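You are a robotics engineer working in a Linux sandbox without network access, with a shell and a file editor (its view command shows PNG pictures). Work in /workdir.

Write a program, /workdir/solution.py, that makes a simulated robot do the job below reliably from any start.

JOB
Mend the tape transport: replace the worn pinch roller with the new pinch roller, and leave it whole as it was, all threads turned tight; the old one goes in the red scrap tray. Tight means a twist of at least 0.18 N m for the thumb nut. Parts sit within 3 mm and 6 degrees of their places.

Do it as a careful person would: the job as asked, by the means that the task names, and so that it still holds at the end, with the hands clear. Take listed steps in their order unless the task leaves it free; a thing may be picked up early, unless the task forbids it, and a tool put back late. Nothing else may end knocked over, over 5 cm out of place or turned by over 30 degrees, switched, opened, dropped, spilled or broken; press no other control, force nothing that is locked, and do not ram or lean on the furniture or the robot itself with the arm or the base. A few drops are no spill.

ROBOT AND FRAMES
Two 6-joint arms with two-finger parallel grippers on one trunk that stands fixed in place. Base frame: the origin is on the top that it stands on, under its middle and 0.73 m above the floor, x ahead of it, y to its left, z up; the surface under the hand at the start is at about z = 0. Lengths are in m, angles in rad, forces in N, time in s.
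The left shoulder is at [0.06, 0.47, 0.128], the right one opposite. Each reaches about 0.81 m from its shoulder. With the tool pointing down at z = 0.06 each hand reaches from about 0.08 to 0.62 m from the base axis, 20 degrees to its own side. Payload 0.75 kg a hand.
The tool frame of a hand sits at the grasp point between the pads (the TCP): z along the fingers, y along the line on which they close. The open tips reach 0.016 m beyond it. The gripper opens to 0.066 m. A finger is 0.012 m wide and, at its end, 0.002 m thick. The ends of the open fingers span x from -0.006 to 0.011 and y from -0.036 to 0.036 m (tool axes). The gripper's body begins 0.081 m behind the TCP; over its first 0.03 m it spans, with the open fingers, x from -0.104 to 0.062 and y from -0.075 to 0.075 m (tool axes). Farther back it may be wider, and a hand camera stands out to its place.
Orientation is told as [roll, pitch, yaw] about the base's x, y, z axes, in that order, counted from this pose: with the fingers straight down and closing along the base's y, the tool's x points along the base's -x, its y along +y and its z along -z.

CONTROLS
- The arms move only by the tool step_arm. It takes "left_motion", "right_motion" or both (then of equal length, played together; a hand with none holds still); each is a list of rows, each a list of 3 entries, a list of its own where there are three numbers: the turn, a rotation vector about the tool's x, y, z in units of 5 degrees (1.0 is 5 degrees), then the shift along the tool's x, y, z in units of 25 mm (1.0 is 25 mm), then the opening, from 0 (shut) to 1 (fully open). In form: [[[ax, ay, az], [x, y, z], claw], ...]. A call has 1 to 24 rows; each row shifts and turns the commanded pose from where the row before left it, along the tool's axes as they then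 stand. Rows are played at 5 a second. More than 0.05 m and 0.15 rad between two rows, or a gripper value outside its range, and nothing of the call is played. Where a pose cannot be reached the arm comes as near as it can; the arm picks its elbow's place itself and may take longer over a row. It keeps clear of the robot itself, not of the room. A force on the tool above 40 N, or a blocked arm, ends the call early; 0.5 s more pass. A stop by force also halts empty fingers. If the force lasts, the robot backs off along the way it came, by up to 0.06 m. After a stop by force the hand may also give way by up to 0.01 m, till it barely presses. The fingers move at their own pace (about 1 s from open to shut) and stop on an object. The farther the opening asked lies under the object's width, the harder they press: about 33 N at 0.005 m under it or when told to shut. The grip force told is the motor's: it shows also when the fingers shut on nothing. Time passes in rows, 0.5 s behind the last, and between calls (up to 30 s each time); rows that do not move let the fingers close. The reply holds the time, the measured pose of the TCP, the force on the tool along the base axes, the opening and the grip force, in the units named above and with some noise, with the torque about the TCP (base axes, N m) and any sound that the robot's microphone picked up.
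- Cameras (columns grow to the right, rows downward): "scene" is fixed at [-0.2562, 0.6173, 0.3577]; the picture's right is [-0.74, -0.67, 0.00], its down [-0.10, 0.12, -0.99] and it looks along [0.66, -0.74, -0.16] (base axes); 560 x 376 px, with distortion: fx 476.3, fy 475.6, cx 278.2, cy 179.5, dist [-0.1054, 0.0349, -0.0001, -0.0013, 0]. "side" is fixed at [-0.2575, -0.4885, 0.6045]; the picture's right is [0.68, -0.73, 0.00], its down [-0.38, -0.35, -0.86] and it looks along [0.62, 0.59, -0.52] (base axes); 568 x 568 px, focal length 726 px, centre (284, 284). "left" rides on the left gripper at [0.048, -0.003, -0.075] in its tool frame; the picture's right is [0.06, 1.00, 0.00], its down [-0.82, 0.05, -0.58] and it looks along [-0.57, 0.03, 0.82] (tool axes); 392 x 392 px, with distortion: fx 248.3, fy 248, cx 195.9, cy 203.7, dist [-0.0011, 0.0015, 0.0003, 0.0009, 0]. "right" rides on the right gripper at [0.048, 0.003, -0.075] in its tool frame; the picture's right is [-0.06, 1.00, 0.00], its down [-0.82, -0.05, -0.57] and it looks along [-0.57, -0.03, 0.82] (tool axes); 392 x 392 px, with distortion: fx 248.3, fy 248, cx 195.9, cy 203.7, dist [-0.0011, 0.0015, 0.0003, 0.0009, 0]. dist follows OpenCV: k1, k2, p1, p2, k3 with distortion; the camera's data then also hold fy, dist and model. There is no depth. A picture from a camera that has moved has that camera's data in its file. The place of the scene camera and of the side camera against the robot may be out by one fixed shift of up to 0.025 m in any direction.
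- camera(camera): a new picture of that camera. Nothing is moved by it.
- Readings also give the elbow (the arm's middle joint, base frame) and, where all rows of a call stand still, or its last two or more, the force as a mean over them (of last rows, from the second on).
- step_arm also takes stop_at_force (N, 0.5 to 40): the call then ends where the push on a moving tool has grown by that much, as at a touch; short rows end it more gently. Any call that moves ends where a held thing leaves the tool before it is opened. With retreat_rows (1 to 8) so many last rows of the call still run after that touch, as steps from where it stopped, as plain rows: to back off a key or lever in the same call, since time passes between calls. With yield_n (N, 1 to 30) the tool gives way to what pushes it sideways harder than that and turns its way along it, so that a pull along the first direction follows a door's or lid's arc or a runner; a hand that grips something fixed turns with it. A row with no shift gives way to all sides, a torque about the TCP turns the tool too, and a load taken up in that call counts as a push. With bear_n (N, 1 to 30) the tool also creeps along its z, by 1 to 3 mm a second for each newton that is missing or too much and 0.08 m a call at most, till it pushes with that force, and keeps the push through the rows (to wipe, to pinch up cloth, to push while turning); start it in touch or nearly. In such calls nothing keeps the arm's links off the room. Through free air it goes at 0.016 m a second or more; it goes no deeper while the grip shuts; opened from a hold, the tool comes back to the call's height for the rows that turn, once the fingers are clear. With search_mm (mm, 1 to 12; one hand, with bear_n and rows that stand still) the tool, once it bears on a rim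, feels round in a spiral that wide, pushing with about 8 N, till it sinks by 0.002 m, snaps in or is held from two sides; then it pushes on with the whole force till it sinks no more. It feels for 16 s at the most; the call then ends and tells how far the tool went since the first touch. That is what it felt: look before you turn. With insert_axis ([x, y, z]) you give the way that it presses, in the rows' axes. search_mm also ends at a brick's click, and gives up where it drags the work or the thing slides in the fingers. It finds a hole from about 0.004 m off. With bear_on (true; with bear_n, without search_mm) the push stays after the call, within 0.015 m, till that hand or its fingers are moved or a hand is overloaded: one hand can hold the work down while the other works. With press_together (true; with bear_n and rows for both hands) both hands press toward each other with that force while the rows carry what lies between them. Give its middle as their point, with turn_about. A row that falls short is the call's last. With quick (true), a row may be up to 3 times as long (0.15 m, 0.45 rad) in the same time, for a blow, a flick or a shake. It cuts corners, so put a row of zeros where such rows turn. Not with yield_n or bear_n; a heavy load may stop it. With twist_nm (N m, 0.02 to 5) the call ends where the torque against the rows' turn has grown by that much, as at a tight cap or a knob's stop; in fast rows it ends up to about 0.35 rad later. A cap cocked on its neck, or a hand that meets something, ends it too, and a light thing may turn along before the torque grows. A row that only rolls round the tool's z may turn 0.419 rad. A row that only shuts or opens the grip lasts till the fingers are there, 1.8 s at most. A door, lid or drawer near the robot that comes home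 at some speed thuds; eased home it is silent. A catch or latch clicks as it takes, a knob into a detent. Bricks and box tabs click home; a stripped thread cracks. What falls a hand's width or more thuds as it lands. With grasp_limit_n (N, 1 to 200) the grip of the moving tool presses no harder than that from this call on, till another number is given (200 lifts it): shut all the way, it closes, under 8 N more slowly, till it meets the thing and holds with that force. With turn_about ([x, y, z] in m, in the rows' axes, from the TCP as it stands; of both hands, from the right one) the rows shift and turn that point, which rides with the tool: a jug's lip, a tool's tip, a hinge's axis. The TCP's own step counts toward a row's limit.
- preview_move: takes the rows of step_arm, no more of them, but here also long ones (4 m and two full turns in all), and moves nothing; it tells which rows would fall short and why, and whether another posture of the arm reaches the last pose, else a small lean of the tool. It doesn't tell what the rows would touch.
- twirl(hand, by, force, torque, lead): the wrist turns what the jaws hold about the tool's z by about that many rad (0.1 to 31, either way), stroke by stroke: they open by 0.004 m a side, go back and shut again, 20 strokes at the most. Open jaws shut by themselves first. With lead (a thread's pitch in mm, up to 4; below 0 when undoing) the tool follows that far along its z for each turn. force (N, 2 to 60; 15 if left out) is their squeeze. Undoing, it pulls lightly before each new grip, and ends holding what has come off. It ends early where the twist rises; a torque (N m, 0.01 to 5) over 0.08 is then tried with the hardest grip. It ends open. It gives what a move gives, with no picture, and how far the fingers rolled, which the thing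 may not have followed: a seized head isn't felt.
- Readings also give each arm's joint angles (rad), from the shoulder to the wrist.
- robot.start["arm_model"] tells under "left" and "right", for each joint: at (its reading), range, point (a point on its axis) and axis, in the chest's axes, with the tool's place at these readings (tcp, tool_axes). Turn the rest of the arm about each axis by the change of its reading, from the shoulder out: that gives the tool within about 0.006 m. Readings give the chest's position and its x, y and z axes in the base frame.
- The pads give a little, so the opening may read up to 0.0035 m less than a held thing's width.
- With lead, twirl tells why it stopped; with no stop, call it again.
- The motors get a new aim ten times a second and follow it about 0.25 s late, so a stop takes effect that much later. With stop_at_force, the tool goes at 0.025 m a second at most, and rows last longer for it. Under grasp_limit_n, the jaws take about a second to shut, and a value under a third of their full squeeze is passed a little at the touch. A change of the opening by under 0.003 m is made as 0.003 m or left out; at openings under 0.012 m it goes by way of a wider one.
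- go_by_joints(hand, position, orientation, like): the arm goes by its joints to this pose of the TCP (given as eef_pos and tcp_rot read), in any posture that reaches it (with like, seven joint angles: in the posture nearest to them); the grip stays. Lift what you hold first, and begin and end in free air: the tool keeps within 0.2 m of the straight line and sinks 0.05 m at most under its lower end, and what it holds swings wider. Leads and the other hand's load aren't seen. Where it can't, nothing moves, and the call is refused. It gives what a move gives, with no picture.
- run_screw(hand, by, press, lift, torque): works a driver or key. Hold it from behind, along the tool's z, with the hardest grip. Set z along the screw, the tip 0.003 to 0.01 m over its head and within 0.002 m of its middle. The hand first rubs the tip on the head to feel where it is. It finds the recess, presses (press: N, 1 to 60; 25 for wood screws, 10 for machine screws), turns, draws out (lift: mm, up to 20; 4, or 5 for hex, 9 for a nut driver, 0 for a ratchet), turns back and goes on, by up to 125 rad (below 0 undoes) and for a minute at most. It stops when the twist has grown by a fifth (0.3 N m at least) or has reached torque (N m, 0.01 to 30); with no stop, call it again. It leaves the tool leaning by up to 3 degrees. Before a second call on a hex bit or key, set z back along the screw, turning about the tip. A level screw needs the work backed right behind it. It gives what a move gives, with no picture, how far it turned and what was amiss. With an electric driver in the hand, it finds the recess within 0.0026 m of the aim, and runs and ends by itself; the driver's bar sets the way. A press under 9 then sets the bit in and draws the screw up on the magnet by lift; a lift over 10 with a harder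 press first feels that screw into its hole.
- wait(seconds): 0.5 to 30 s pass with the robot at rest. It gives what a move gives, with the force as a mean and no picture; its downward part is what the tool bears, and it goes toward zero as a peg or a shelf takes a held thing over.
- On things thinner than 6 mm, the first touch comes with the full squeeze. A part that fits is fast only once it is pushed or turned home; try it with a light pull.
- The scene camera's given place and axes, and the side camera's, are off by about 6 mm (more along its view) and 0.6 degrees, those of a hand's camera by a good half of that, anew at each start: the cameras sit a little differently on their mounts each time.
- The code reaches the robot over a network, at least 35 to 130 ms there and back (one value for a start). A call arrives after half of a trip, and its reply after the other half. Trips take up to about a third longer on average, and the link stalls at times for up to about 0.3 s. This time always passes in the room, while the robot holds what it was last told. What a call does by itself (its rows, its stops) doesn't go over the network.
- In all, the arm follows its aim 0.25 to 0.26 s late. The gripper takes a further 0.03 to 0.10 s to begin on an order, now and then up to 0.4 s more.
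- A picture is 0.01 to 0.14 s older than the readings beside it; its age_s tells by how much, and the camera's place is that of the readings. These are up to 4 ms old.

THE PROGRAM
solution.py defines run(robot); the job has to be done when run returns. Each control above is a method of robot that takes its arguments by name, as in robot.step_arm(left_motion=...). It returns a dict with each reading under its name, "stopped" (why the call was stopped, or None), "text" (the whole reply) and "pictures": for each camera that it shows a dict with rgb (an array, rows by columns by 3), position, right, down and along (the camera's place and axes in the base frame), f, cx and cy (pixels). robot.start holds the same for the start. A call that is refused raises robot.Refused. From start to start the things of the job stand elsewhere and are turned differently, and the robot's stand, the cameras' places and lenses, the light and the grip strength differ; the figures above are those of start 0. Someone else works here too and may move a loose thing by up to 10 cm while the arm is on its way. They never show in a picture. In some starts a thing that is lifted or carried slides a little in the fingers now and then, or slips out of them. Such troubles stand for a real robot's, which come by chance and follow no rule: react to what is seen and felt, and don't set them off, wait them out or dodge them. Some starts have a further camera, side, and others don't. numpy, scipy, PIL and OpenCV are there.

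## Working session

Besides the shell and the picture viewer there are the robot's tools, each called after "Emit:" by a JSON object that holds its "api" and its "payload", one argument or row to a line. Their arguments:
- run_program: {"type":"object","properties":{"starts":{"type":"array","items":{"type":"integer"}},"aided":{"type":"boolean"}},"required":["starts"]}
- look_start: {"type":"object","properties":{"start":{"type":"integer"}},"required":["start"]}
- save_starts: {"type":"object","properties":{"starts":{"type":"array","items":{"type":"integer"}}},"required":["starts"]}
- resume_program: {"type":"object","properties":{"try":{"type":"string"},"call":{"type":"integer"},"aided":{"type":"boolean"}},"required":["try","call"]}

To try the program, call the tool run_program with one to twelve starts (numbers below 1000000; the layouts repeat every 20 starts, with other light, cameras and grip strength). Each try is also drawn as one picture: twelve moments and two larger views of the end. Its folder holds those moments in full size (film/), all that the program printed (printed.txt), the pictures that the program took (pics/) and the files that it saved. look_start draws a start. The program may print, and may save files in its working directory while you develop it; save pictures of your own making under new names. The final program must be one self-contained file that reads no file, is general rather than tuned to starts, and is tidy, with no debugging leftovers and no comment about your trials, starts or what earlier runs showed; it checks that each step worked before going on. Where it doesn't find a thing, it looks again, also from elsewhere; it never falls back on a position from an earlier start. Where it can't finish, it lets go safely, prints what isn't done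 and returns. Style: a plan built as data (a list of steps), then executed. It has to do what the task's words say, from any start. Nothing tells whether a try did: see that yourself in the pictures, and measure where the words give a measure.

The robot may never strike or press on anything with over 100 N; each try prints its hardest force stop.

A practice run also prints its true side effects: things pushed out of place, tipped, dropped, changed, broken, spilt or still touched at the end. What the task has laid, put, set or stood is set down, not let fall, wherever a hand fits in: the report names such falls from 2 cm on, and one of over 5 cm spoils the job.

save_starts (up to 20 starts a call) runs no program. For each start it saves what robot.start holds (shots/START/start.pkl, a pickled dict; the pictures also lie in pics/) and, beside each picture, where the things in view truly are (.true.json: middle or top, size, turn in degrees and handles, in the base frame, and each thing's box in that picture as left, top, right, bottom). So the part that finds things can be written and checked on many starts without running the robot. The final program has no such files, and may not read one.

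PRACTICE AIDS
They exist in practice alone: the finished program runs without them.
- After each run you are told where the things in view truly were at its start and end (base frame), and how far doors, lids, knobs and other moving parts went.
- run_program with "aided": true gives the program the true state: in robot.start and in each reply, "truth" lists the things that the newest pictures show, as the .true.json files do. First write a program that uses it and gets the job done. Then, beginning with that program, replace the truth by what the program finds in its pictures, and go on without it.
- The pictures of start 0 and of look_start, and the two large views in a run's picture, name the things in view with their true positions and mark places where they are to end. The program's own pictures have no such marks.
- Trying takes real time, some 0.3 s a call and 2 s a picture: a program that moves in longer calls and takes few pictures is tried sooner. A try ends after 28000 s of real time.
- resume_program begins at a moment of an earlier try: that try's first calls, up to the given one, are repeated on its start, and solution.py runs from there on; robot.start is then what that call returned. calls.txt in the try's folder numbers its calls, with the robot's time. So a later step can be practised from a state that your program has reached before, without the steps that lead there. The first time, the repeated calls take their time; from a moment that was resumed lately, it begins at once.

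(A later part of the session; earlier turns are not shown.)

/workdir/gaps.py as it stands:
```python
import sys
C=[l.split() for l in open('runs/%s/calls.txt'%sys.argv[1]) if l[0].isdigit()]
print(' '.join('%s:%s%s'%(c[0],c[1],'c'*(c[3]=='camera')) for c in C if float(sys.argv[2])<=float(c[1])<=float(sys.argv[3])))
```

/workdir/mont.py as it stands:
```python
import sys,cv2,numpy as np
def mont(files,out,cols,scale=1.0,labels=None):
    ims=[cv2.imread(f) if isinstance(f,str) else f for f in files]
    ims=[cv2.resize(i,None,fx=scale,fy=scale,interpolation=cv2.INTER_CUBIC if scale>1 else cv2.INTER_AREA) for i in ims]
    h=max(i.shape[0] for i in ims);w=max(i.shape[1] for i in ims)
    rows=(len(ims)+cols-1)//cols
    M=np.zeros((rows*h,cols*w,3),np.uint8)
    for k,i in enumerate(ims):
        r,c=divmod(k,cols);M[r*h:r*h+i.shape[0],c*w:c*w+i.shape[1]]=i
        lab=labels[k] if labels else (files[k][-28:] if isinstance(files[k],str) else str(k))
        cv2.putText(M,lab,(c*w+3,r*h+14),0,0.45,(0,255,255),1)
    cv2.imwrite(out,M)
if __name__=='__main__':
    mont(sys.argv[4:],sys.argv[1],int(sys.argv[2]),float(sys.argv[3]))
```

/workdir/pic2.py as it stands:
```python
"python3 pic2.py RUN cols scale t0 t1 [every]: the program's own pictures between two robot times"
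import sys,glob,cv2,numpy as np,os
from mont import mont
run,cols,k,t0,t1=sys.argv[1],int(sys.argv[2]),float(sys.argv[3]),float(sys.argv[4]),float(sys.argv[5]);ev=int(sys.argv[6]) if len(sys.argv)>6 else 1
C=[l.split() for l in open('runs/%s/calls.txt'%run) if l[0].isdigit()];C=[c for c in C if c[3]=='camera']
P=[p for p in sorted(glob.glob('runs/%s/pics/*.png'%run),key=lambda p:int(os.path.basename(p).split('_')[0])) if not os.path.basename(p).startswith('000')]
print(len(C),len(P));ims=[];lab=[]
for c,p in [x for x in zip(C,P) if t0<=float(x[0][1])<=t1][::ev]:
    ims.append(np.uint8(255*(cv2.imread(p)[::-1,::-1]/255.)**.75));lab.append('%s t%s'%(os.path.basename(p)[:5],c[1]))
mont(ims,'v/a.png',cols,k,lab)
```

View /workdir/runs/028_start124/film.png

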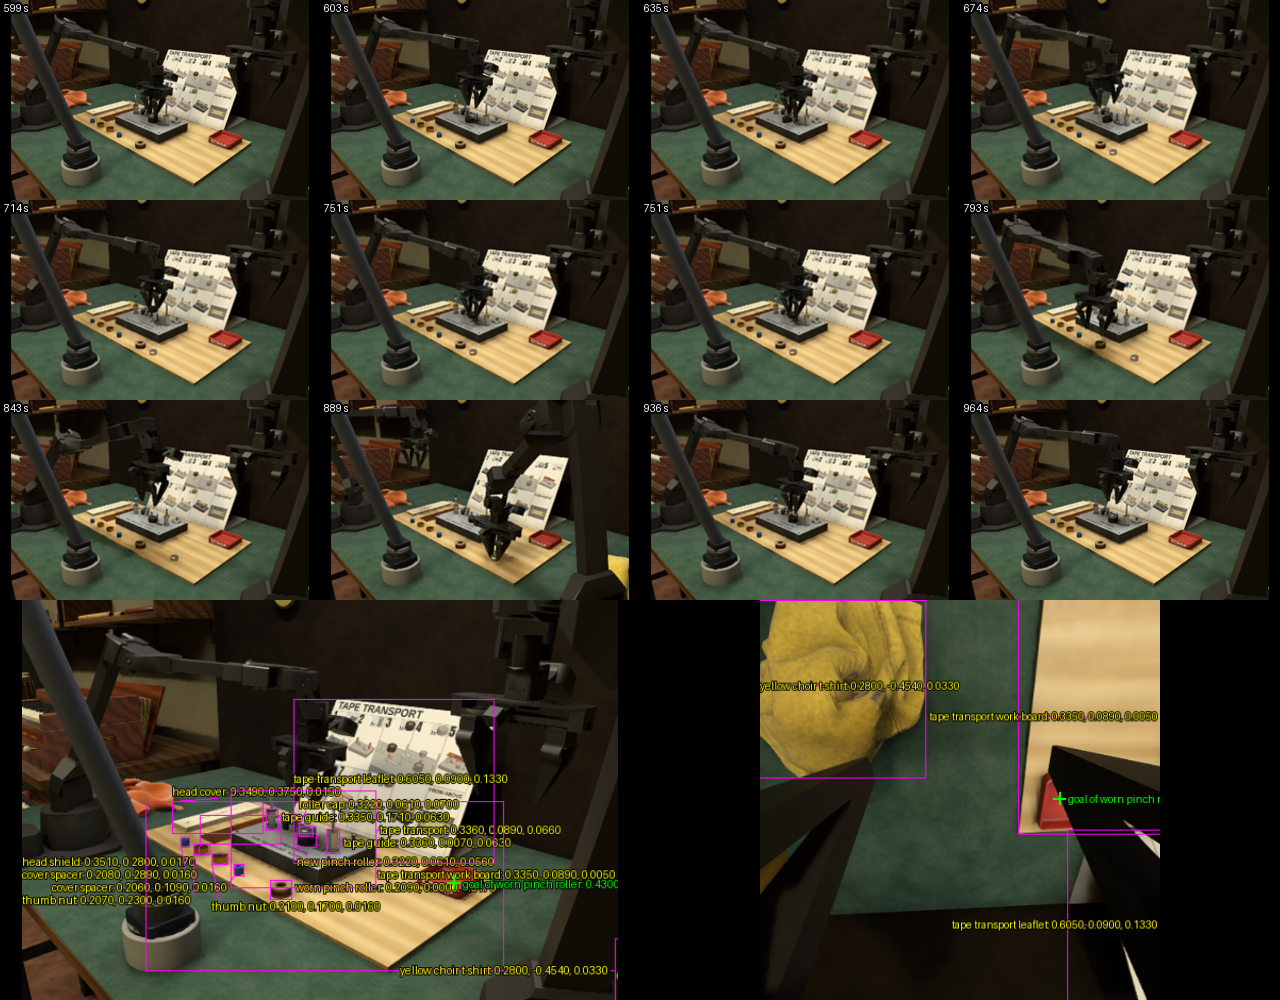

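```bash
cd /workdir && export OMP_NUM_THREADS=1 && sed -n 1,40p solution.py; awk 'length>120' solution.py | wc -l; grep -n "#" solution.py; grep -nE "open\(|pickle|truth|import os|sys\.|/workdir" solution.py; python3 - <<'E'
import ast,re
s=open('/workdir/solution.py').read();t=ast.parse(s)
names=[n.name for n in ast.walk(t) if isinstance(n,(ast.FunctionDef,ast.ClassDef))]+[x.id for n in t.body if isinstance(n,ast.Assign) for g in n.targets for x in ast.walk(g) if isinstance(x,ast.Name)]
print('unused:',[n for n in names if len(re.findall(r'\b%s\b'%n,s))<2])
E
grep -n -A18 "def push_home" solution.py; cp job.py cand029.py; rm -rf src029; cp -r src src029; cmp solution.py cand029.py
```

```text
"""Replaces the pinch roller of a tape transport, guided by the two hand cameras.

The transport, its parts and the board are models of boxes and discs, fitted to the edges in the
pictures. The same fits correct the arms' readings. The job itself is the list PLAN at the end.
"""

from itertools import chain, islice, product

import cv2
import numpy as np
from scipy.linalg import block_diag
from scipy.ndimage import maximum_filter
from scipy.signal import fftconvolve
from scipy.spatial.transform import Rotation


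class Trouble(Exception):
    """A step did not work."""


# ---------------------------------------------------------------- poses

DOWN = np.diag([-1.0, 1.0, -1.0])
TURN = 2 * np.pi
AROUND = np.radians(np.arange(-180, 180, 15))
inv = np.linalg.inv
norm = np.linalg.norm


def turn(vector):
    return cv2.Rodrigues(np.asarray(vector, float))[0]


def turn_vector(matrix):
    return Rotation.from_matrix(matrix).as_rotvec()


def pose(position=(0, 0, 0), axes=np.eye(3)):
    result = np.eye(4)
    result[:3, :3], result[:3, 3] = axes, position
0
21:# ---------------------------------------------------------------- poses
92:# ---------------------------------------------------------------- shapes
223:# ---------------------------------------------------------------- pictures
440:# ---------------------------------------------------------------- arms
476:    # kinematics
521:    # readings
562:    # motion
714:# ---------------------------------------------------------------- the things
841:    # the camera against board and deck
937:    # single things
1106:# ---------------------------------------------------------------- the job
1192:    # which arm, and how it gets there
1279:    # looking
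1388:    # taking and leaving
1528:    # putting on
1610:    # nuts
1691:    # steps
1844:    # running
unused: ['run']
1774:    def push_home(self, name, roller_name):
1775-        """Presses the cap till it snaps. Before and after each push the roller has to be seen on the post under it."""
1776-        cap, roller = self.parts[name], self.parts[roller_name]
1777-        arm, pushes = self.arm_for(self.deck.frame @ cap.seat), 0
1778-        for _ in range(5):
1779-            if not self.is_seated(roller):
1780-                print(f"the {roller_name} has left its post")
1781-                self.lay_aside(name)
1782-                self.put_on(roller_name)
1783-            self.put_on(name)
1784-            if self.inspect(arm, roller, 0.003):
1785-                if self.has_snapped() or pushes >= 3 and self.inspect(arm, cap, 0.0005):
1786-                    return
1787-                self.press(arm, cap)
1788-                pushes += 1
1789-        raise Trouble(f"the {name} is not home")
1790-
1791-    def is_in_tray(self, part):
1792-        place = carry(inv(self.tray.frame) @ part.frame, part.centre)
```

Emit:
{"api": "run_program", "payload": {
  "starts": [132,133,134,135,137,140,141,143,144,145,147,158],
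  "aided": false
}}

```text
start 132: the program ran to its end; ended at 1183 s after 893 calls; force stops 0; side effects: none; picture: runs/029_start132/film.png
truly, at the start (base frame, m): tape guide middle [0.335, 0.172, 0.063], turned -90.0 degrees; tape guide middle [0.335, 0.008, 0.063], turned -90.0 degrees; new pinch roller middle [0.188, -0.161, 0.017], turned 64.0 degrees; roller cap middle [0.321, 0.062, 0.07], turned -90.0 degrees; head shield middle [0.335, 0.09, 0.088], turned -90.0 degrees; cover spacer middle [0.335, 0.008, 0.092], turned -90.0 degrees; head cover middle [0.335, 0.09, 0.105], turned -90.0 degrees; thumb nut middle [0.335, 0.172, 0.118], turned -90.0 degrees; thumb nut middle [0.335, 0.008, 0.118], turned -90.0 degrees; worn pinch roller middle [0.321, 0.062, 0.056], turned -90.0 degrees; scrap top [0.43, -0.175, 0.013], turned -90.0 degrees; tape transport middle [0.335, 0.09, 0.066], turned -90.0 degrees; tape transport work board middle [0.335, 0.09, 0.005], turned -90.0 degrees; red scrap tray middle [0.43, -0.175, 0.02], turned -90.0 degrees; tape transport leaflet middle [0.605, 0.09, 0.133], turned -90.0 degrees; yellow choir t-shirt middle [0.28, -0.454, 0.033], its own corners (two of the hem, then the upper outer ends) [[0.214, -0.457, 0.002], [0.27, -0.459, 0.001], [0.308, -0.553, 0.001], [0.222, -0.376, 0.006]], the middle of its top edge [0.362, -0.46, 0.002], 20% lying open
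truly, at the end (base frame, m): tape guide middle [0.333, 0.172, 0.063], turned -91.0 degrees; tape guide middle [0.331, 0.008, 0.063], turned -91.0 degrees; new pinch roller middle [0.317, 0.062, 0.056], turned -13.0 degrees; roller cap middle [0.317, 0.062, 0.07], turned -90.0 degrees; head shield middle [0.332, 0.089, 0.088], turned -91.0 degrees; cover spacer middle [0.331, 0.008, 0.092], turned -92.0 degrees; head cover middle [0.332, 0.09, 0.105], turned -91.0 degrees; thumb nut middle [0.333, 0.172, 0.118], turned -120.0 degrees; thumb nut middle [0.33, 0.008, 0.118], turned -178.0 degrees; worn pinch roller middle [0.431, -0.174, 0.021], turned -89.0 degrees; scrap top [0.43, -0.175, 0.013], turned -90.0 degrees; yellow choir t-shirt middle [0.28, -0.454, 0.033], its own corners (two of the hem, then the upper outer ends) [[0.214, -0.457, 0.002], [0.27, -0.459, 0.001], [0.308, -0.553, 0.001], [0.222, -0.376, 0.006]], the middle of its top edge [0.362, -0.46, 0.002], 20% lying open; red scrap tray middle [0.43, -0.175, 0.02], turned -90.0 degrees; tape transport middle [0.332, 0.09, 0.066], turned -91.0 degrees; tape transport work board middle [0.335, 0.09, 0.005], turned -90.0 degrees; orange record cloth middle [0.278, 0.613, 0.02], its own corners [[0.265, 0.605, 0.001], [0.205, 0.541, 0.006], [0.345, 0.55, 0.001], [0.32, 0.688, 0.001]], 29% lying open
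The new pinch roller is in, the transport is whole and the worn roller lies in the scrap tray.

start 133: the program ran to its end; ended at 1071 s after 756 calls; force stops 0; side effects: none; picture: runs/029_start133/film.png
truly, at the start (base frame, m): tape guide middle [0.335, 0.172, 0.063], turned -90.0 degrees; tape guide middle [0.335, 0.008, 0.063], turned -90.0 degrees; new pinch roller middle [0.141, -0.127, 0.008], turned 67.0 degrees; roller cap middle [0.321, 0.062, 0.07], turned -90.0 degrees; head shield middle [0.335, 0.09, 0.088], turned -90.0 degrees; cover spacer middle [0.335, 0.172, 0.092], turned -90.0 degrees; cover spacer middle [0.335, 0.008, 0.092], turned -90.0 degrees; head cover middle [0.335, 0.09, 0.105], turned -90.0 degrees; thumb nut middle [0.335, 0.172, 0.118], turned -90.0 degrees; thumb nut middle [0.335, 0.008, 0.118], turned -90.0 degrees; worn pinch roller middle [0.321, 0.062, 0.056], turned -90.0 degrees; scrap top [0.286, -0.186, 0.013], turned -91.0 degrees; red scrap tray middle [0.286, -0.186, 0.02], turned -91.0 degrees; tape transport middle [0.335, 0.09, 0.066], turned -90.0 degrees; tape transport work board middle [0.335, 0.09, 0.005], turned -90.0 degrees; tape transport leaflet middle [0.605, 0.052, 0.133], turned -90.0 degrees
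truly, at the end (base frame, m): tape guide middle [0.334, 0.172, 0.063], turned -91.0 degrees; tape guide middle [0.332, 0.008, 0.063], turned -91.0 degrees; new pinch roller middle [0.319, 0.062, 0.056], turned -123.0 degrees; roller cap middle [0.319, 0.062, 0.07], turned -97.0 degrees; head shield middle [0.334, 0.09, 0.088], turned -91.0 degrees; cover spacer middle [0.335, 0.171, 0.092], turned -99.0 degrees; cover spacer middle [0.332, 0.007, 0.092], turned -95.0 degrees; head cover middle [0.333, 0.091, 0.105], turned -91.0 degrees; thumb nut middle [0.335, 0.172, 0.118], turned -103.0 degrees; thumb nut middle [0.332, 0.008, 0.118], turned -124.0 degrees; worn pinch roller middle [0.286, -0.183, 0.021], turned -93.0 degrees; scrap top [0.286, -0.186, 0.013], turned -91.0 degrees; yellow choir t-shirt middle [0.28, -0.454, 0.033], its own corners (two of the hem, then the upper outer ends) [[0.214, -0.457, 0.002], [0.27, -0.459, 0.001], [0.308, -0.553, 0.001], [0.222, -0.376, 0.006]], the middle of its top edge [0.362, -0.46, 0.002], 20% lying open; red scrap tray middle [0.286, -0.186, 0.02], turned -91.0 degrees; tape transport middle [0.333, 0.09, 0.066], turned -91.0 degrees; tape transport work board middle [0.335, 0.09, 0.005], turned -90.0 degrees
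The new pinch roller is in, the transport is whole and the worn roller lies in the scrap tray.

start 134: the program ran to its end; ended at 1199 s after 882 calls; force stops 0; side effects: none; picture: runs/029_start134/film.png
truly, at the start (base frame, m): tape guide middle [0.335, 0.172, 0.063], turned -90.0 degrees; tape guide middle [0.335, 0.008, 0.063], turned -90.0 degrees; new pinch roller middle [0.264, -0.2, 0.017], turned 72.0 degrees; roller cap middle [0.321, 0.062, 0.07], turned -90.0 degrees; head shield middle [0.335, 0.09, 0.088], turned -90.0 degrees; cover spacer middle [0.335, 0.008, 0.092], turned -90.0 degrees; head cover middle [0.335, 0.09, 0.105], turned -90.0 degrees; thumb nut middle [0.335, 0.172, 0.118], turned -90.0 degrees; thumb nut middle [0.335, 0.008, 0.118], turned -90.0 degrees; worn pinch roller middle [0.321, 0.062, 0.056], turned -90.0 degrees; scrap top [0.43, -0.175, 0.013], turned -90.0 degrees; tape transport middle [0.335, 0.09, 0.066], turned -90.0 degrees; red scrap tray middle [0.43, -0.175, 0.02], turned -90.0 degrees; tape transport work board middle [0.335, 0.09, 0.005], turned -90.0 degrees; tape transport leaflet middle [0.605, 0.09, 0.133], turned -90.0 degrees; yellow choir t-shirt middle [0.28, -0.454, 0.033], its own corners (two of the hem, then the upper outer ends) [[0.214, -0.457, 0.002], [0.271, -0.459, 0.001], [0.308, -0.552, 0.001], [0.223, -0.376, 0.006]], the middle of its top edge [0.362, -0.46, 0.002], 20% lying open
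truly, at the end (base frame, m): tape guide middle [0.334, 0.172, 0.063], turned -90.0 degrees; tape guide middle [0.334, 0.008, 0.063], turned -90.0 degrees; new pinch roller middle [0.321, 0.062, 0.056], turned 73.0 degrees; roller cap middle [0.32, 0.062, 0.07], turned -88.0 degrees; head shield middle [0.335, 0.09, 0.088], turned -90.0 degrees; cover spacer middle [0.335, 0.008, 0.092], turned -90.0 degrees; head cover middle [0.334, 0.09, 0.105], turned -90.0 degrees; thumb nut middle [0.334, 0.172, 0.118], turned -86.0 degrees; thumb nut middle [0.334, 0.008, 0.118], turned -152.0 degrees; worn pinch roller middle [0.431, -0.175, 0.021], turned -89.0 degrees; scrap top [0.43, -0.175, 0.013], turned -90.0 degrees; yellow choir t-shirt middle [0.28, -0.454, 0.033], its own corners (two of the hem, then the upper outer ends) [[0.214, -0.457, 0.002], [0.271, -0.459, 0.001], [0.308, -0.552, 0.001], [0.223, -0.376, 0.006]], the middle of its top edge [0.362, -0.46, 0.002], 20% lying open; red scrap tray middle [0.43, -0.175, 0.02], turned -90.0 degrees; tape transport middle [0.334, 0.09, 0.066], turned -90.0 degrees; tape transport work board middle [0.335, 0.09, 0.005], turned -90.0 degrees; orange record cloth middle [0.278, 0.613, 0.02], its own corners [[0.265, 0.605, 0.001], [0.205, 0.541, 0.006], [0.345, 0.55, 0.001], [0.32, 0.688, 0.001]], 29% lying open
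The new pinch roller is in, the transport is whole and the worn roller lies in the scrap tray.

start 135: the program ran to its end; ended at 1199 s after 860 calls; force stops 0; side effects: none; picture: runs/029_start135/film.png
truly, at the start (base frame, m): tape guide middle [0.335, 0.172, 0.063], turned -90.0 degrees; tape guide middle [0.335, 0.008, 0.063], turned -90.0 degrees; new pinch roller middle [0.268, -0.133, 0.017], turned 142.0 degrees; roller cap middle [0.321, 0.062, 0.07], turned -90.0 degrees; head shield middle [0.335, 0.09, 0.088], turned -90.0 degrees; head cover middle [0.335, 0.09, 0.105], turned -90.0 degrees; thumb nut middle [0.335, 0.172, 0.118], turned -90.0 degrees; thumb nut middle [0.335, 0.008, 0.118], turned -90.0 degrees; worn pinch roller middle [0.321, 0.062, 0.056], turned -90.0 degrees; scrap top [0.43, -0.175, 0.013], turned -90.0 degrees; tape transport middle [0.335, 0.09, 0.066], turned -90.0 degrees; tape transport work board middle [0.335, 0.09, 0.005], turned -90.0 degrees; red scrap tray middle [0.43, -0.175, 0.02], turned -90.0 degrees; tape transport leaflet middle [0.605, 0.09, 0.133], turned -90.0 degrees
truly, at the end (base frame, m): tape guide middle [0.334, 0.172, 0.063], turned -90.0 degrees; tape guide middle [0.335, 0.008, 0.063], turned -90.0 degrees; new pinch roller middle [0.32, 0.062, 0.056], turned 142.0 degrees; roller cap middle [0.32, 0.062, 0.07], turned 180.0 degrees; head shield middle [0.335, 0.09, 0.088], turned -90.0 degrees; head cover middle [0.335, 0.09, 0.105], turned -90.0 degrees; thumb nut middle [0.334, 0.172, 0.118], turned -91.0 degrees; thumb nut middle [0.335, 0.008, 0.118], turned -103.0 degrees; worn pinch roller middle [0.431, -0.176, 0.021], turned -82.0 degrees;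 scrap top [0.43, -0.175, 0.013], turned -90.0 degrees; yellow choir t-shirt middle [0.28, -0.454, 0.033], its own corners (two of the hem, then the upper outer ends) [[0.214, -0.457, 0.002], [0.27, -0.459, 0.001], [0.308, -0.553, 0.001], [0.222, -0.376, 0.006]], the middle of its top edge [0.362, -0.46, 0.002], 20% lying open; red scrap tray middle [0.43, -0.175, 0.02], turned -90.0 degrees; tape transport middle [0.334, 0.09, 0.066], turned -90.0 degrees; tape transport work board middle [0.335, 0.09, 0.005], turned -90.0 degrees; orange record cloth middle [0.278, 0.613, 0.02], its own corners [[0.265, 0.605, 0.001], [0.205, 0.541, 0.006], [0.345, 0.55, 0.001], [0.32, 0.688, 0.001]], 29% lying open; tape transport leaflet middle [0.605, 0.09, 0.133], turned -90.0 degrees
lay_aside cover: the cover slipped out of the fingers
The new pinch roller is in, the transport is whole and the worn roller lies in the scrap tray.

start 137: the program ran to its end; ended at 1168 s after 847 calls; force stops 0; side effects: none; picture: runs/029_start137/film.png
truly, at the start (base frame, m): tape guide middle [0.335, 0.172, 0.063], turned -90.0 degrees; tape guide middle [0.335, 0.008, 0.063], turned -90.0 degrees; new pinch roller middle [0.268, -0.105, 0.017], turned -17.0 degrees; roller cap middle [0.321, 0.062, 0.07], turned -90.0 degrees; head shield middle [0.335, 0.09, 0.088], turned -90.0 degrees; head cover middle [0.335, 0.09, 0.105], turned -90.0 degrees; thumb nut middle [0.335, 0.172, 0.118], turned -90.0 degrees; thumb nut middle [0.335, 0.008, 0.118], turned -90.0 degrees; worn pinch roller middle [0.321, 0.062, 0.056], turned -90.0 degrees; scrap top [0.43, -0.175, 0.013], turned -90.0 degrees; tape transport middle [0.335, 0.09, 0.066], turned -90.0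 degrees; tape transport work board middle [0.335, 0.09, 0.005], turned -90.0 degrees; red scrap tray middle [0.43, -0.175, 0.02], turned -90.0 degrees; tape transport leaflet middle [0.605, 0.09, 0.133], turned -90.0 degrees
truly, at the end (base frame, m): tape guide middle [0.335, 0.172, 0.063], turned -91.0 degrees; tape guide middle [0.332, 0.008, 0.063], turned -91.0 degrees; new pinch roller middle [0.319, 0.062, 0.056], turned -17.0 degrees; roller cap middle [0.319, 0.063, 0.07], turned -15.0 degrees; head shield middle [0.333, 0.091, 0.088], turned -91.0 degrees; head cover middle [0.334, 0.091, 0.105], turned -90.0 degrees; thumb nut middle [0.334, 0.172, 0.118], turned -107.0 degrees; thumb nut middle [0.333, 0.008, 0.118], turned 23.0 degrees; worn pinch roller middle [0.43, -0.175, 0.021], turned -90.0 degrees; scrap top [0.43, -0.175, 0.013], turned -90.0 degrees; yellow choir t-shirt middle [0.28, -0.454, 0.033], its own corners (two of the hem, then the upper outer ends) [[0.214, -0.457, 0.002], [0.27, -0.459, 0.001], [0.308, -0.553, 0.001], [0.222, -0.376, 0.006]], the middle of its top edge [0.362, -0.46, 0.002], 20% lying open; red scrap tray middle [0.43, -0.175, 0.02], turned -90.0 degrees; tape transport middle [0.334, 0.09, 0.066], turned -91.0 degrees; tape transport work board middle [0.335, 0.09, 0.005], turned -90.0 degrees; orange record cloth middle [0.278, 0.613, 0.02], its own corners [[0.265, 0.605, 0.001], [0.205, 0.541, 0.006], [0.345, 0.55, 0.001], [0.32, 0.688, 0.001]], 29% lying open; tape transport leaflet middle [0.605, 0.09, 0.133], turned -90.0 degrees
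lay_aside right nut: the right nut slipped out of the fingers
The new pinch roller is in, the transport is whole and the worn roller lies in the scrap tray.

start 140: the program ran to its end; ended at 1199 s after 867 calls; force stops 0; side effects: none; picture: runs/029_start140/film.png
truly, at the start (base frame, m): tape guide middle [0.335, 0.172, 0.063], turned -90.0 degrees; tape guide middle [0.335, 0.008, 0.063], turned -90.0 degrees; new pinch roller middle [0.246, -0.205, 0.017], turned -21.0 degrees; roller cap middle [0.321, 0.062, 0.07], turned -90.0 degrees; head shield middle [0.335, 0.09, 0.088], turned -90.0 degrees; cover spacer middle [0.335, 0.172, 0.092], turned -90.0 degrees; head cover middle [0.335, 0.09, 0.105], turned -90.0 degrees; thumb nut middle [0.335, 0.172, 0.118], turned -90.0 degrees; thumb nut middle [0.335, 0.008, 0.118], turned -90.0 degrees; worn pinch roller middle [0.321, 0.062, 0.056], turned -90.0 degrees; scrap top [0.43, -0.175, 0.013], turned -90.0 degrees; tape transport middle [0.335, 0.09, 0.066], turned -90.0 degrees; tape transport work board middle [0.335, 0.09, 0.005], turned -90.0 degrees; red scrap tray middle [0.43, -0.175, 0.02], turned -90.0 degrees; tape transport leaflet middle [0.605, 0.09, 0.133], turned -90.0 degrees
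truly, at the end (base frame, m): tape guide middle [0.335, 0.171, 0.063], turned -91.0 degrees; tape guide middle [0.333, 0.008, 0.063], turned -91.0 degrees; new pinch roller middle [0.32, 0.061, 0.056], turned -58.0 degrees; roller cap middle [0.32, 0.062, 0.07], turned -170.0 degrees; head shield middle [0.335, 0.089, 0.088], turned -91.0 degrees; cover spacer middle [0.335, 0.171, 0.092], turned -90.0 degrees; head cover middle [0.334, 0.089, 0.105], turned -90.0 degrees; thumb nut middle [0.335, 0.171, 0.118], turned 90.0 degrees; thumb nut middle [0.333, 0.007, 0.118], turned 163.0 degrees; worn pinch roller middle [0.431, -0.176, 0.021], turned -90.0 degrees; scrap top [0.43, -0.175, 0.013], turned -90.0 degrees; yellow choir t-shirt middle [0.28, -0.454, 0.033], its own corners (two of the hem, then the upper outer ends) [[0.214, -0.457, 0.002], [0.27, -0.459, 0.001], [0.308, -0.553, 0.001], [0.222, -0.376, 0.006]], the middle of its top edge [0.362, -0.46, 0.002], 20% lying open; red scrap tray middle [0.43, -0.175, 0.02], turned -90.0 degrees; tape transport middle [0.334, 0.089, 0.066], turned -91.0 degrees; tape transport work board middle [0.335, 0.09, 0.005], turned -90.0 degrees; orange record cloth middle [0.278, 0.613, 0.02], its own corners [[0.265, 0.605, 0.001], [0.205, 0.541, 0.006], [0.345, 0.55, 0.001], [0.32, 0.688, 0.001]], 29% lying open
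put_on new roller: the new roller is not where it was
The new pinch roller is in, the transport is whole and the worn roller lies in the scrap tray.

start 141: the program ran to its end; ended at 1104 s after 783 calls; force stops 0; side effects: none; picture: runs/029_start141/film.png
truly, at the start (base frame, m): tape guide middle [0.335, 0.172, 0.063], turned -90.0 degrees; tape guide middle [0.335, 0.008, 0.063], turned -90.0 degrees; new pinch roller middle [0.23, -0.085, 0.017], turned -164.0 degrees; roller cap middle [0.321, 0.062, 0.07], turned -90.0 degrees; head shield middle [0.335, 0.09, 0.088], turned -90.0 degrees; cover spacer middle [0.335, 0.008, 0.092], turned -90.0 degrees; head cover middle [0.335, 0.09, 0.105], turned -90.0 degrees; thumb nut middle [0.335, 0.172, 0.118], turned -90.0 degrees; thumb nut middle [0.335, 0.008, 0.118], turned -90.0 degrees; worn pinch roller middle [0.321, 0.062, 0.056], turned -90.0 degrees; scrap top [0.43, -0.175, 0.013], turned -90.0 degrees; tape transport middle [0.335, 0.09, 0.066], turned -90.0 degrees; tape transport work board middle [0.335, 0.09, 0.005], turned -90.0 degrees; red scrap tray middle [0.43, -0.175, 0.02], turned -90.0 degrees; tape transport leaflet middle [0.605, 0.09, 0.133], turned -90.0 degrees; yellow choir t-shirt middle [0.28, -0.454, 0.033], its own corners (two of the hem, then the upper outer ends) [[0.214, -0.457, 0.002], [0.27, -0.459, 0.001], [0.308, -0.553, 0.001], [0.222, -0.376, 0.006]], the middle of its top edge [0.362, -0.46, 0.002], 20% lying open
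truly, at the end (base frame, m): tape guide middle [0.336, 0.171, 0.063], turned -90.0 degrees; tape guide middle [0.334, 0.007, 0.063], turned -90.0 degrees; new pinch roller middle [0.32, 0.061, 0.056], turned -164.0 degrees; roller cap middle [0.32, 0.061, 0.07], turned -102.0 degrees; head shield middle [0.334, 0.089, 0.088], turned -90.0 degrees; cover spacer middle [0.334, 0.006, 0.092], turned -98.0 degrees; head cover middle [0.335, 0.088, 0.105], turned -90.0 degrees; thumb nut middle [0.335, 0.171, 0.118], turned -116.0 degrees; thumb nut middle [0.334, 0.007, 0.118], turned -167.0 degrees; worn pinch roller middle [0.431, -0.177, 0.021], turned -93.0 degrees; scrap top [0.431, -0.176, 0.013], turned -90.0 degrees; yellow choir t-shirt middle [0.28, -0.454, 0.033], its own corners (two of the hem, then the upper outer ends) [[0.214, -0.457, 0.002], [0.27, -0.459, 0.001], [0.308, -0.553, 0.001], [0.222, -0.376, 0.006]], the middle of its top edge [0.362, -0.46, 0.002], 20% lying open; red scrap tray middle [0.431, -0.176, 0.02], turned -90.0 degrees; tape transport middle [0.335, 0.089, 0.066], turned -90.0 degrees; tape transport work board middle [0.336, 0.089, 0.005], turned -90.0 degrees; orange record cloth middle [0.278, 0.613, 0.02], its own corners [[0.265, 0.605, 0.001], [0.205, 0.541, 0.006], [0.345, 0.55, 0.001], [0.32, 0.688, 0.001]], 29% lying open
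The new pinch roller is in, the transport is whole and the worn roller lies in the scrap tray.

start 143: the program ran to its end; ended at 1099 s after 805 calls; force stops 0; side effects: none; picture: runs/029_start143/film.png
truly, at the start (base frame, m): tape guide middle [0.335, 0.172, 0.063], turned -90.0 degrees; tape guide middle [0.335, 0.008, 0.063], turned -90.0 degrees; new pinch roller middle [0.273, -0.177, 0.017], turned -34.0 degrees; roller cap middle [0.321, 0.062, 0.07], turned -90.0 degrees; head shield middle [0.335, 0.09, 0.088], turned -90.0 degrees; head cover middle [0.335, 0.09, 0.105], turned -90.0 degrees; thumb nut middle [0.335, 0.172, 0.118], turned -90.0 degrees; thumb nut middle [0.335, 0.008, 0.118], turned -90.0 degrees; worn pinch roller middle [0.321, 0.062, 0.056], turned -90.0 degrees; scrap top [0.43, -0.175, 0.013], turned -90.0 degrees; tape transport middle [0.335, 0.09, 0.066], turned -90.0 degrees; tape transport work board middle [0.335, 0.09, 0.005], turned -90.0 degrees; red scrap tray middle [0.43, -0.175, 0.02], turned -90.0 degrees; tape transport leaflet middle [0.605, 0.09, 0.133], turned -90.0 degrees; yellow choir t-shirt middle [0.28, -0.454, 0.033], its own corners (two of the hem, then the upper outer ends) [[0.214, -0.457, 0.002], [0.27, -0.459, 0.001], [0.308, -0.553, 0.001], [0.222, -0.376, 0.006]], the middle of its top edge [0.362, -0.46, 0.002], 20% lying open
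truly, at the end (base frame, m): tape guide middle [0.336, 0.171, 0.063], turned -90.0 degrees; tape guide middle [0.335, 0.007, 0.063], turned -90.0 degrees; new pinch roller middle [0.321, 0.062, 0.056], turned -35.0 degrees; roller cap middle [0.321, 0.061, 0.07], turned -97.0 degrees; head shield middle [0.335, 0.089, 0.088], turned -90.0 degrees; head cover middle [0.335, 0.09, 0.105], turned -90.0 degrees; thumb nut middle [0.335, 0.171, 0.118], turned 166.0 degrees; thumb nut middle [0.335, 0.007, 0.118], turned -91.0 degrees; worn pinch roller middle [0.429, -0.177, 0.021], turned -90.0 degrees; scrap top [0.43, -0.176, 0.013], turned -90.0 degrees; yellow choir t-shirt middle [0.28, -0.454, 0.033], its own corners (two of the hem, then the upper outer ends) [[0.214, -0.457, 0.002], [0.27, -0.459, 0.001], [0.308, -0.553, 0.001], [0.222, -0.376, 0.006]], the middle of its top edge [0.362, -0.46, 0.002], 20% lying open; tape transport middle [0.335, 0.089, 0.066], turned -90.0 degrees; red scrap tray middle [0.43, -0.176, 0.02], turned -90.0 degrees; tape transport work board middle [0.335, 0.089, 0.005], turned -90.0 degrees; orange record cloth middle [0.278, 0.613, 0.02], its own corners [[0.265, 0.605, 0.001], [0.205, 0.541, 0.006], [0.345, 0.55, 0.001], [0.32, 0.688, 0.001]], 29% lying open; tape transport leaflet middle [0.605, 0.09, 0.133], turned -90.0 degrees
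The new pinch roller is in, the transport is whole and the worn roller lies in the scrap tray.

start 144: the program ran to its end; ended at 686 s after 395 calls; force stops 0; side effects: none; picture: runs/029_start144/film.png
truly, at the start (base frame, m): tape guide middle [0.335, 0.172, 0.063], turned -90.0 degrees; tape guide middle [0.335, 0.008, 0.063], turned -90.0 degrees; new pinch roller middle [0.256, -0.208, 0.017], turned 140.0 degrees; roller cap middle [0.321, 0.062, 0.07], turned -90.0 degrees; head shield middle [0.335, 0.09, 0.088], turned -90.0 degrees; head cover middle [0.335, 0.09, 0.105], turned -90.0 degrees; thumb nut middle [0.335, 0.172, 0.118], turned -90.0 degrees; thumb nut middle [0.335, 0.008, 0.118], turned -90.0 degrees; worn pinch roller middle [0.321, 0.062, 0.056], turned -90.0 degrees; scrap top [0.43, -0.175, 0.013], turned -90.0 degrees; tape transport middle [0.335, 0.09, 0.066], turned -90.0 degrees; tape transport work board middle [0.335, 0.09, 0.005], turned -90.0 degrees; red scrap tray middle [0.43, -0.175, 0.02], turned -90.0 degrees; tape transport leaflet middle [0.605, 0.09, 0.133], turned -90.0 degrees
truly, at the end (base frame, m): tape guide middle [0.335, 0.173, 0.063], turned -91.0 degrees; tape guide middle [0.333, 0.009, 0.063], turned -91.0 degrees; new pinch roller middle [0.319, 0.063, 0.056], turned 138.0 degrees; roller cap middle [0.069, -0.024, 0.006], turned 82.0 degrees; head shield middle [0.349, 0.278, 0.017], turned 0.0 degrees; cover spacer middle [0.207, 0.291, 0.016], turned -101.0 degrees; cover spacer middle [0.207, 0.111, 0.016], turned -90.0 degrees; head cover middle [0.352, 0.374, 0.015], turned 0.0 degrees; thumb nut middle [0.208, 0.23, 0.016], turned -74.0 degrees; thumb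 nut middle [0.208, 0.172, 0.016], turned -27.0 degrees; worn pinch roller middle [0.21, 0.005, 0.017], turned -103.0 degrees; scrap top [0.43, -0.175, 0.013], turned -90.0 degrees; yellow choir t-shirt middle [0.28, -0.454, 0.033], its own corners (two of the hem, then the upper outer ends) [[0.214, -0.457, 0.002], [0.27, -0.459, 0.001], [0.308, -0.553, 0.001], [0.222, -0.376, 0.006]], the middle of its top edge [0.362, -0.46, 0.002], 20% lying open; red scrap tray middle [0.43, -0.175, 0.02], turned -90.0 degrees; tape transport middle [0.334, 0.091, 0.066], turned -91.0 degrees; orange record cloth middle [0.278, 0.613, 0.02], its own corners [[0.265, 0.605, 0.001], [0.205, 0.541, 0.006], [0.345, 0.55, 0.001], [0.32, 0.688, 0.001]], 29% lying open
put_on cap: the fingers missed the cap
put_on cap: the left arm was hindered: out of reach
put_on cap: the left arm was hindered: out of reach
put_on cap: the left arm was hindered: out of reach
put_on cap: the left arm was hindered: out of reach
put_on cap: the left arm was hindered: out of reach
Not done: put_on cap; push_home cap new roller; scrap worn roller; put_on shield; put_on right spacer; put_on left spacer; put_on cover; start_nut right nut; tighten right nut; start_nut left nut; tighten left nut; clear_hands

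start 145: the program ran to its end; ended at 996 s after 684 calls; force stops 0; side effects: none; picture: runs/029_start145/film.png
truly, at the start (base frame, m): tape guide middle [0.335, 0.272, 0.063], turned -90.0 degrees; tape guide middle [0.335, 0.108, 0.063], turned -90.0 degrees; new pinch roller middle [0.238, -0.05, 0.017], turned -107.0 degrees; roller cap middle [0.321, 0.162, 0.07], turned -90.0 degrees; head shield middle [0.335, 0.19, 0.088], turned -90.0 degrees; head cover middle [0.335, 0.19, 0.105], turned -90.0 degrees; thumb nut middle [0.335, 0.272, 0.118], turned -90.0 degrees; thumb nut middle [0.335, 0.108, 0.118], turned -90.0 degrees; worn pinch roller middle [0.321, 0.162, 0.056], turned -90.0 degrees; scrap top [0.348, -0.033, 0.013], turned -131.0 degrees; tape transport middle [0.335, 0.19, 0.066], turned -90.0 degrees; yellow choir t-shirt middle [0.28, -0.354, 0.033], its own corners (two of the hem, then the upper outer ends) [[0.214, -0.357, 0.002], [0.271, -0.359, 0.001], [0.308, -0.452, 0.001], [0.223, -0.276, 0.006]], the middle of its top edge [0.362, -0.36, 0.002], 20% lying open; tape transport work board middle [0.335, 0.19, 0.005], turned -90.0 degrees; plywood locker door middle [0.339, -0.835, 0.325], turned to 0.0 degrees (shut 0.0, open 85.0); tape transport leaflet middle [0.605, 0.19, 0.133], turned -90.0 degrees
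truly, at the end (base frame, m): tape guide middle [0.335, 0.272, 0.063], turned -90.0 degrees; tape guide middle [0.334, 0.108, 0.063], turned -90.0 degrees; new pinch roller middle [0.32, 0.163, 0.056], turned -105.0 degrees; roller cap middle [0.32, 0.162, 0.07], turned -90.0 degrees; head shield middle [0.334, 0.191, 0.088], turned -90.0 degrees; head cover middle [0.335, 0.19, 0.105], turned -90.0 degrees; thumb nut middle [0.335, 0.272, 0.118], turned 1.0 degrees; thumb nut middle [0.334, 0.108, 0.118], turned -75.0 degrees; worn pinch roller middle [0.345, -0.033, 0.021], turned -85.0 degrees; scrap top [0.348, -0.032, 0.013], turned -131.0 degrees; yellow choir t-shirt middle [0.28, -0.354, 0.033], its own corners (two of the hem, then the upper outer ends) [[0.214, -0.357, 0.002], [0.271, -0.359, 0.001], [0.308, -0.452, 0.001], [0.223, -0.276, 0.006]], the middle of its top edge [0.362, -0.36, 0.002], 20% lying open; tape transport middle [0.334, 0.19, 0.066], turned -90.0 degrees; tape transport work board middle [0.335, 0.19, 0.005], turned -90.0 degrees; red scrap tray middle [0.348, -0.032, 0.02], turned -131.0 degrees; tape transport leaflet middle [0.605, 0.19, 0.133], turned -90.0 degrees; orange record cloth middle [0.278, 0.713, 0.02], its own corners [[0.265, 0.705, 0.001], [0.205, 0.641, 0.006], [0.345, 0.65, 0.001], [0.32, 0.788, 0.001]], 29% lying open
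truly, parts that move: plywood locker door turns from 0 (shut) to 85 (open) degrees: 0 at the start, 0 to 0 on the way, 0 at the end
The new pinch roller is in, the transport is whole and the worn roller lies in the scrap tray.

start 147: the program ran to its end; ended at 1071 s after 780 calls; force stops 0; side effects: none; picture: runs/029_start147/film.png
truly, at the start (base frame, m): tape guide middle [0.335, 0.172, 0.063], turned -90.0 degrees; tape guide middle [0.335, 0.008, 0.063], turned -90.0 degrees; new pinch roller middle [0.166, -0.161, 0.014], turned 75.0 degrees; roller cap middle [0.321, 0.062, 0.07], turned -90.0 degrees; head shield middle [0.335, 0.09, 0.088], turned -90.0 degrees; cover spacer middle [0.335, 0.008, 0.092], turned -90.0 degrees; head cover middle [0.335, 0.09, 0.105], turned -90.0 degrees; thumb nut middle [0.335, 0.172, 0.118], turned -90.0 degrees; thumb nut middle [0.335, 0.008, 0.118], turned -90.0 degrees; worn pinch roller middle [0.321, 0.062, 0.056], turned -90.0 degrees; scrap top [0.314, -0.156, 0.013], turned -128.0 degrees; tape transport middle [0.335, 0.09, 0.066], turned -90.0 degrees; red scrap tray middle [0.314, -0.156, 0.02], turned -128.0 degrees; tape transport work board middle [0.335, 0.09, 0.005], turned -90.0 degrees; tape transport leaflet middle [0.605, 0.09, 0.133], turned -90.0 degrees; yellow choir t-shirt middle [0.28, -0.454, 0.033], its own corners (two of the hem, then the upper outer ends) [[0.214, -0.457, 0.002], [0.27, -0.459, 0.001], [0.308, -0.553, 0.001], [0.222, -0.376, 0.006]], the middle of its top edge [0.362, -0.46, 0.002], 20% lying open
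truly, at the end (base frame, m): tape guide middle [0.334, 0.173, 0.063], turned -90.0 degrees; tape guide middle [0.334, 0.008, 0.063], turned -90.0 degrees; new pinch roller middle [0.321, 0.062, 0.056], turned 75.0 degrees; roller cap middle [0.32, 0.062, 0.07], turned -138.0 degrees; head shield middle [0.334, 0.09, 0.088], turned -90.0 degrees; cover spacer middle [0.334, 0.008, 0.092], turned -90.0 degrees; head cover middle [0.335, 0.091, 0.105], turned -90.0 degrees; thumb nut middle [0.334, 0.172, 0.118], turned -86.0 degrees; thumb nut middle [0.334, 0.008, 0.118], turned -69.0 degrees; worn pinch roller middle [0.313, -0.156, 0.021], turned -83.0 degrees; scrap top [0.314, -0.156, 0.013], turned -128.0 degrees; yellow choir t-shirt middle [0.28, -0.454, 0.033], its own corners (two of the hem, then the upper outer ends) [[0.214, -0.457, 0.002], [0.27, -0.459, 0.001], [0.308, -0.553, 0.001], [0.222, -0.376, 0.006]], the middle of its top edge [0.362, -0.46, 0.002], 20% lying open; red scrap tray middle [0.314, -0.156, 0.02], turned -128.0 degrees; tape transport middle [0.334, 0.09, 0.066], turned -90.0 degrees; tape transport work board middle [0.335, 0.09, 0.005], turned -90.0 degrees; orange record cloth middle [0.278, 0.613, 0.02], its own corners [[0.265, 0.605, 0.001], [0.205, 0.541, 0.006], [0.345, 0.55, 0.001], [0.32, 0.688, 0.001]], 29% lying open
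The new pinch roller is in, the transport is whole and the worn roller lies in the scrap tray.

start 158: the program ran to its end; ended at 1125 s after 796 calls; force stops 1, the hardest at 40 N; side effects: none; picture: runs/029_start158/film.png
truly, at the start (base frame, m): tape guide middle [0.335, 0.122, 0.063], turned -90.0 degrees; tape guide middle [0.335, -0.042, 0.063], turned -90.0 degrees; new pinch roller middle [0.166, -0.184, 0.014], turned -12.0 degrees; roller cap middle [0.321, 0.012, 0.07], turned -90.0 degrees; head shield middle [0.335, 0.04, 0.088], turned -90.0 degrees; head cover middle [0.335, 0.04, 0.105], turned -90.0 degrees; thumb nut middle [0.335, 0.122, 0.118], turned -90.0 degrees; thumb nut middle [0.335, -0.042, 0.118], turned -90.0 degrees; worn pinch roller middle [0.321, 0.012, 0.056], turned -90.0 degrees; scrap top [0.293, -0.203, 0.013], turned -1.0 degrees; tape transport middle [0.335, 0.04, 0.066], turned -90.0 degrees; red scrap tray middle [0.293, -0.203, 0.02], turned -1.0 degrees; tape transport work board middle [0.335, 0.04, 0.005], turned -90.0 degrees; tape transport leaflet middle [0.605, 0.04, 0.133], turned -90.0 degrees
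truly, at the end (base frame, m): tape guide middle [0.336, 0.123, 0.063], turned -92.0 degrees; tape guide middle [0.331, -0.041, 0.063], turned -91.0 degrees; new pinch roller middle [0.319, 0.013, 0.056], turned -13.0 degrees; roller cap middle [0.318, 0.013, 0.07], turned -109.0 degrees; head shield middle [0.333, 0.042, 0.088], turned -91.0 degrees; head cover middle [0.333, 0.042, 0.105], turned -91.0 degrees; thumb nut middle [0.335, 0.123, 0.118], turned -102.0 degrees; thumb nut middle [0.331, -0.041, 0.118], turned 146.0 degrees; worn pinch roller middle [0.295, -0.205, 0.021], turned -91.0 degrees; scrap top [0.293, -0.203, 0.013], turned -1.0 degrees; red scrap tray middle [0.293, -0.203, 0.02], turned -1.0 degrees; yellow choir t-shirt middle [0.28, -0.504, 0.033], its own corners (two of the hem, then the upper outer ends) [[0.214, -0.507, 0.002], [0.27, -0.509, 0.001], [0.308, -0.603, 0.001], [0.222, -0.426, 0.006]], the middle of its top edge [0.362, -0.51, 0.002], 20% lying open; tape transport middle [0.333, 0.041, 0.066], turned -91.0 degrees; tape transport work board middle [0.335, 0.04, 0.005], turned -90.0 degrees
The new pinch roller is in, the transport is whole and the worn roller lies in the scrap tray.
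```

```bash
cd /workdir && cp cand029.py final029.py; python3 gaps.py 029_start144 480 690 | tail -c 1800; python3 pic2.py 029_start144 6 0.66 500 690
```

```text
305:481.1 306:481.2c 307:483.0 308:483.1c 309:484.2 310:485.0 311:487.0 312:487.0c 313:488.8 314:491.0 315:491.1c 316:496.7 317:498.1 318:498.1c 319:499.6 320:499.7c 321:500.6 322:501.4 323:503.5 324:503.6c 325:505.9 326:505.9c 327:507.4 328:509.2 329:509.3c 330:514.0 331:514.1c 332:515.7 333:515.8c 334:516.6 335:518.4 336:518.5c 337:520.2 338:521.4 339:525.4 340:525.4c 341:528.4 342:528.5c 343:543.1 344:543.1c 345:548.8 346:554.2 347:555.0 348:555.0c 349:560.7 350:562.0 351:562.1c 352:577.5 353:579.5 354:579.5c 355:585.3 356:590.5 357:590.5c 358:596.2 359:597.5 360:597.6c 361:612.4 362:614.3 363:614.4c 364:629.2 365:632.0 366:632.1c 367:633.0 368:633.9 369:637.5 370:637.6c 371:639.1 372:640.1 373:641.9 374:641.9c 375:643.5 376:644.4 377:646.4 378:646.5c 379:649.0 380:649.1c 381:656.7 382:656.7c 383:658.0 384:658.1c 385:659.4 386:659.5c 387:668.1 388:668.2c 389:669.5 390:670.6 391:674.6 392:674.7c 393:677.7 394:683.1 395:685.7
96 96
```

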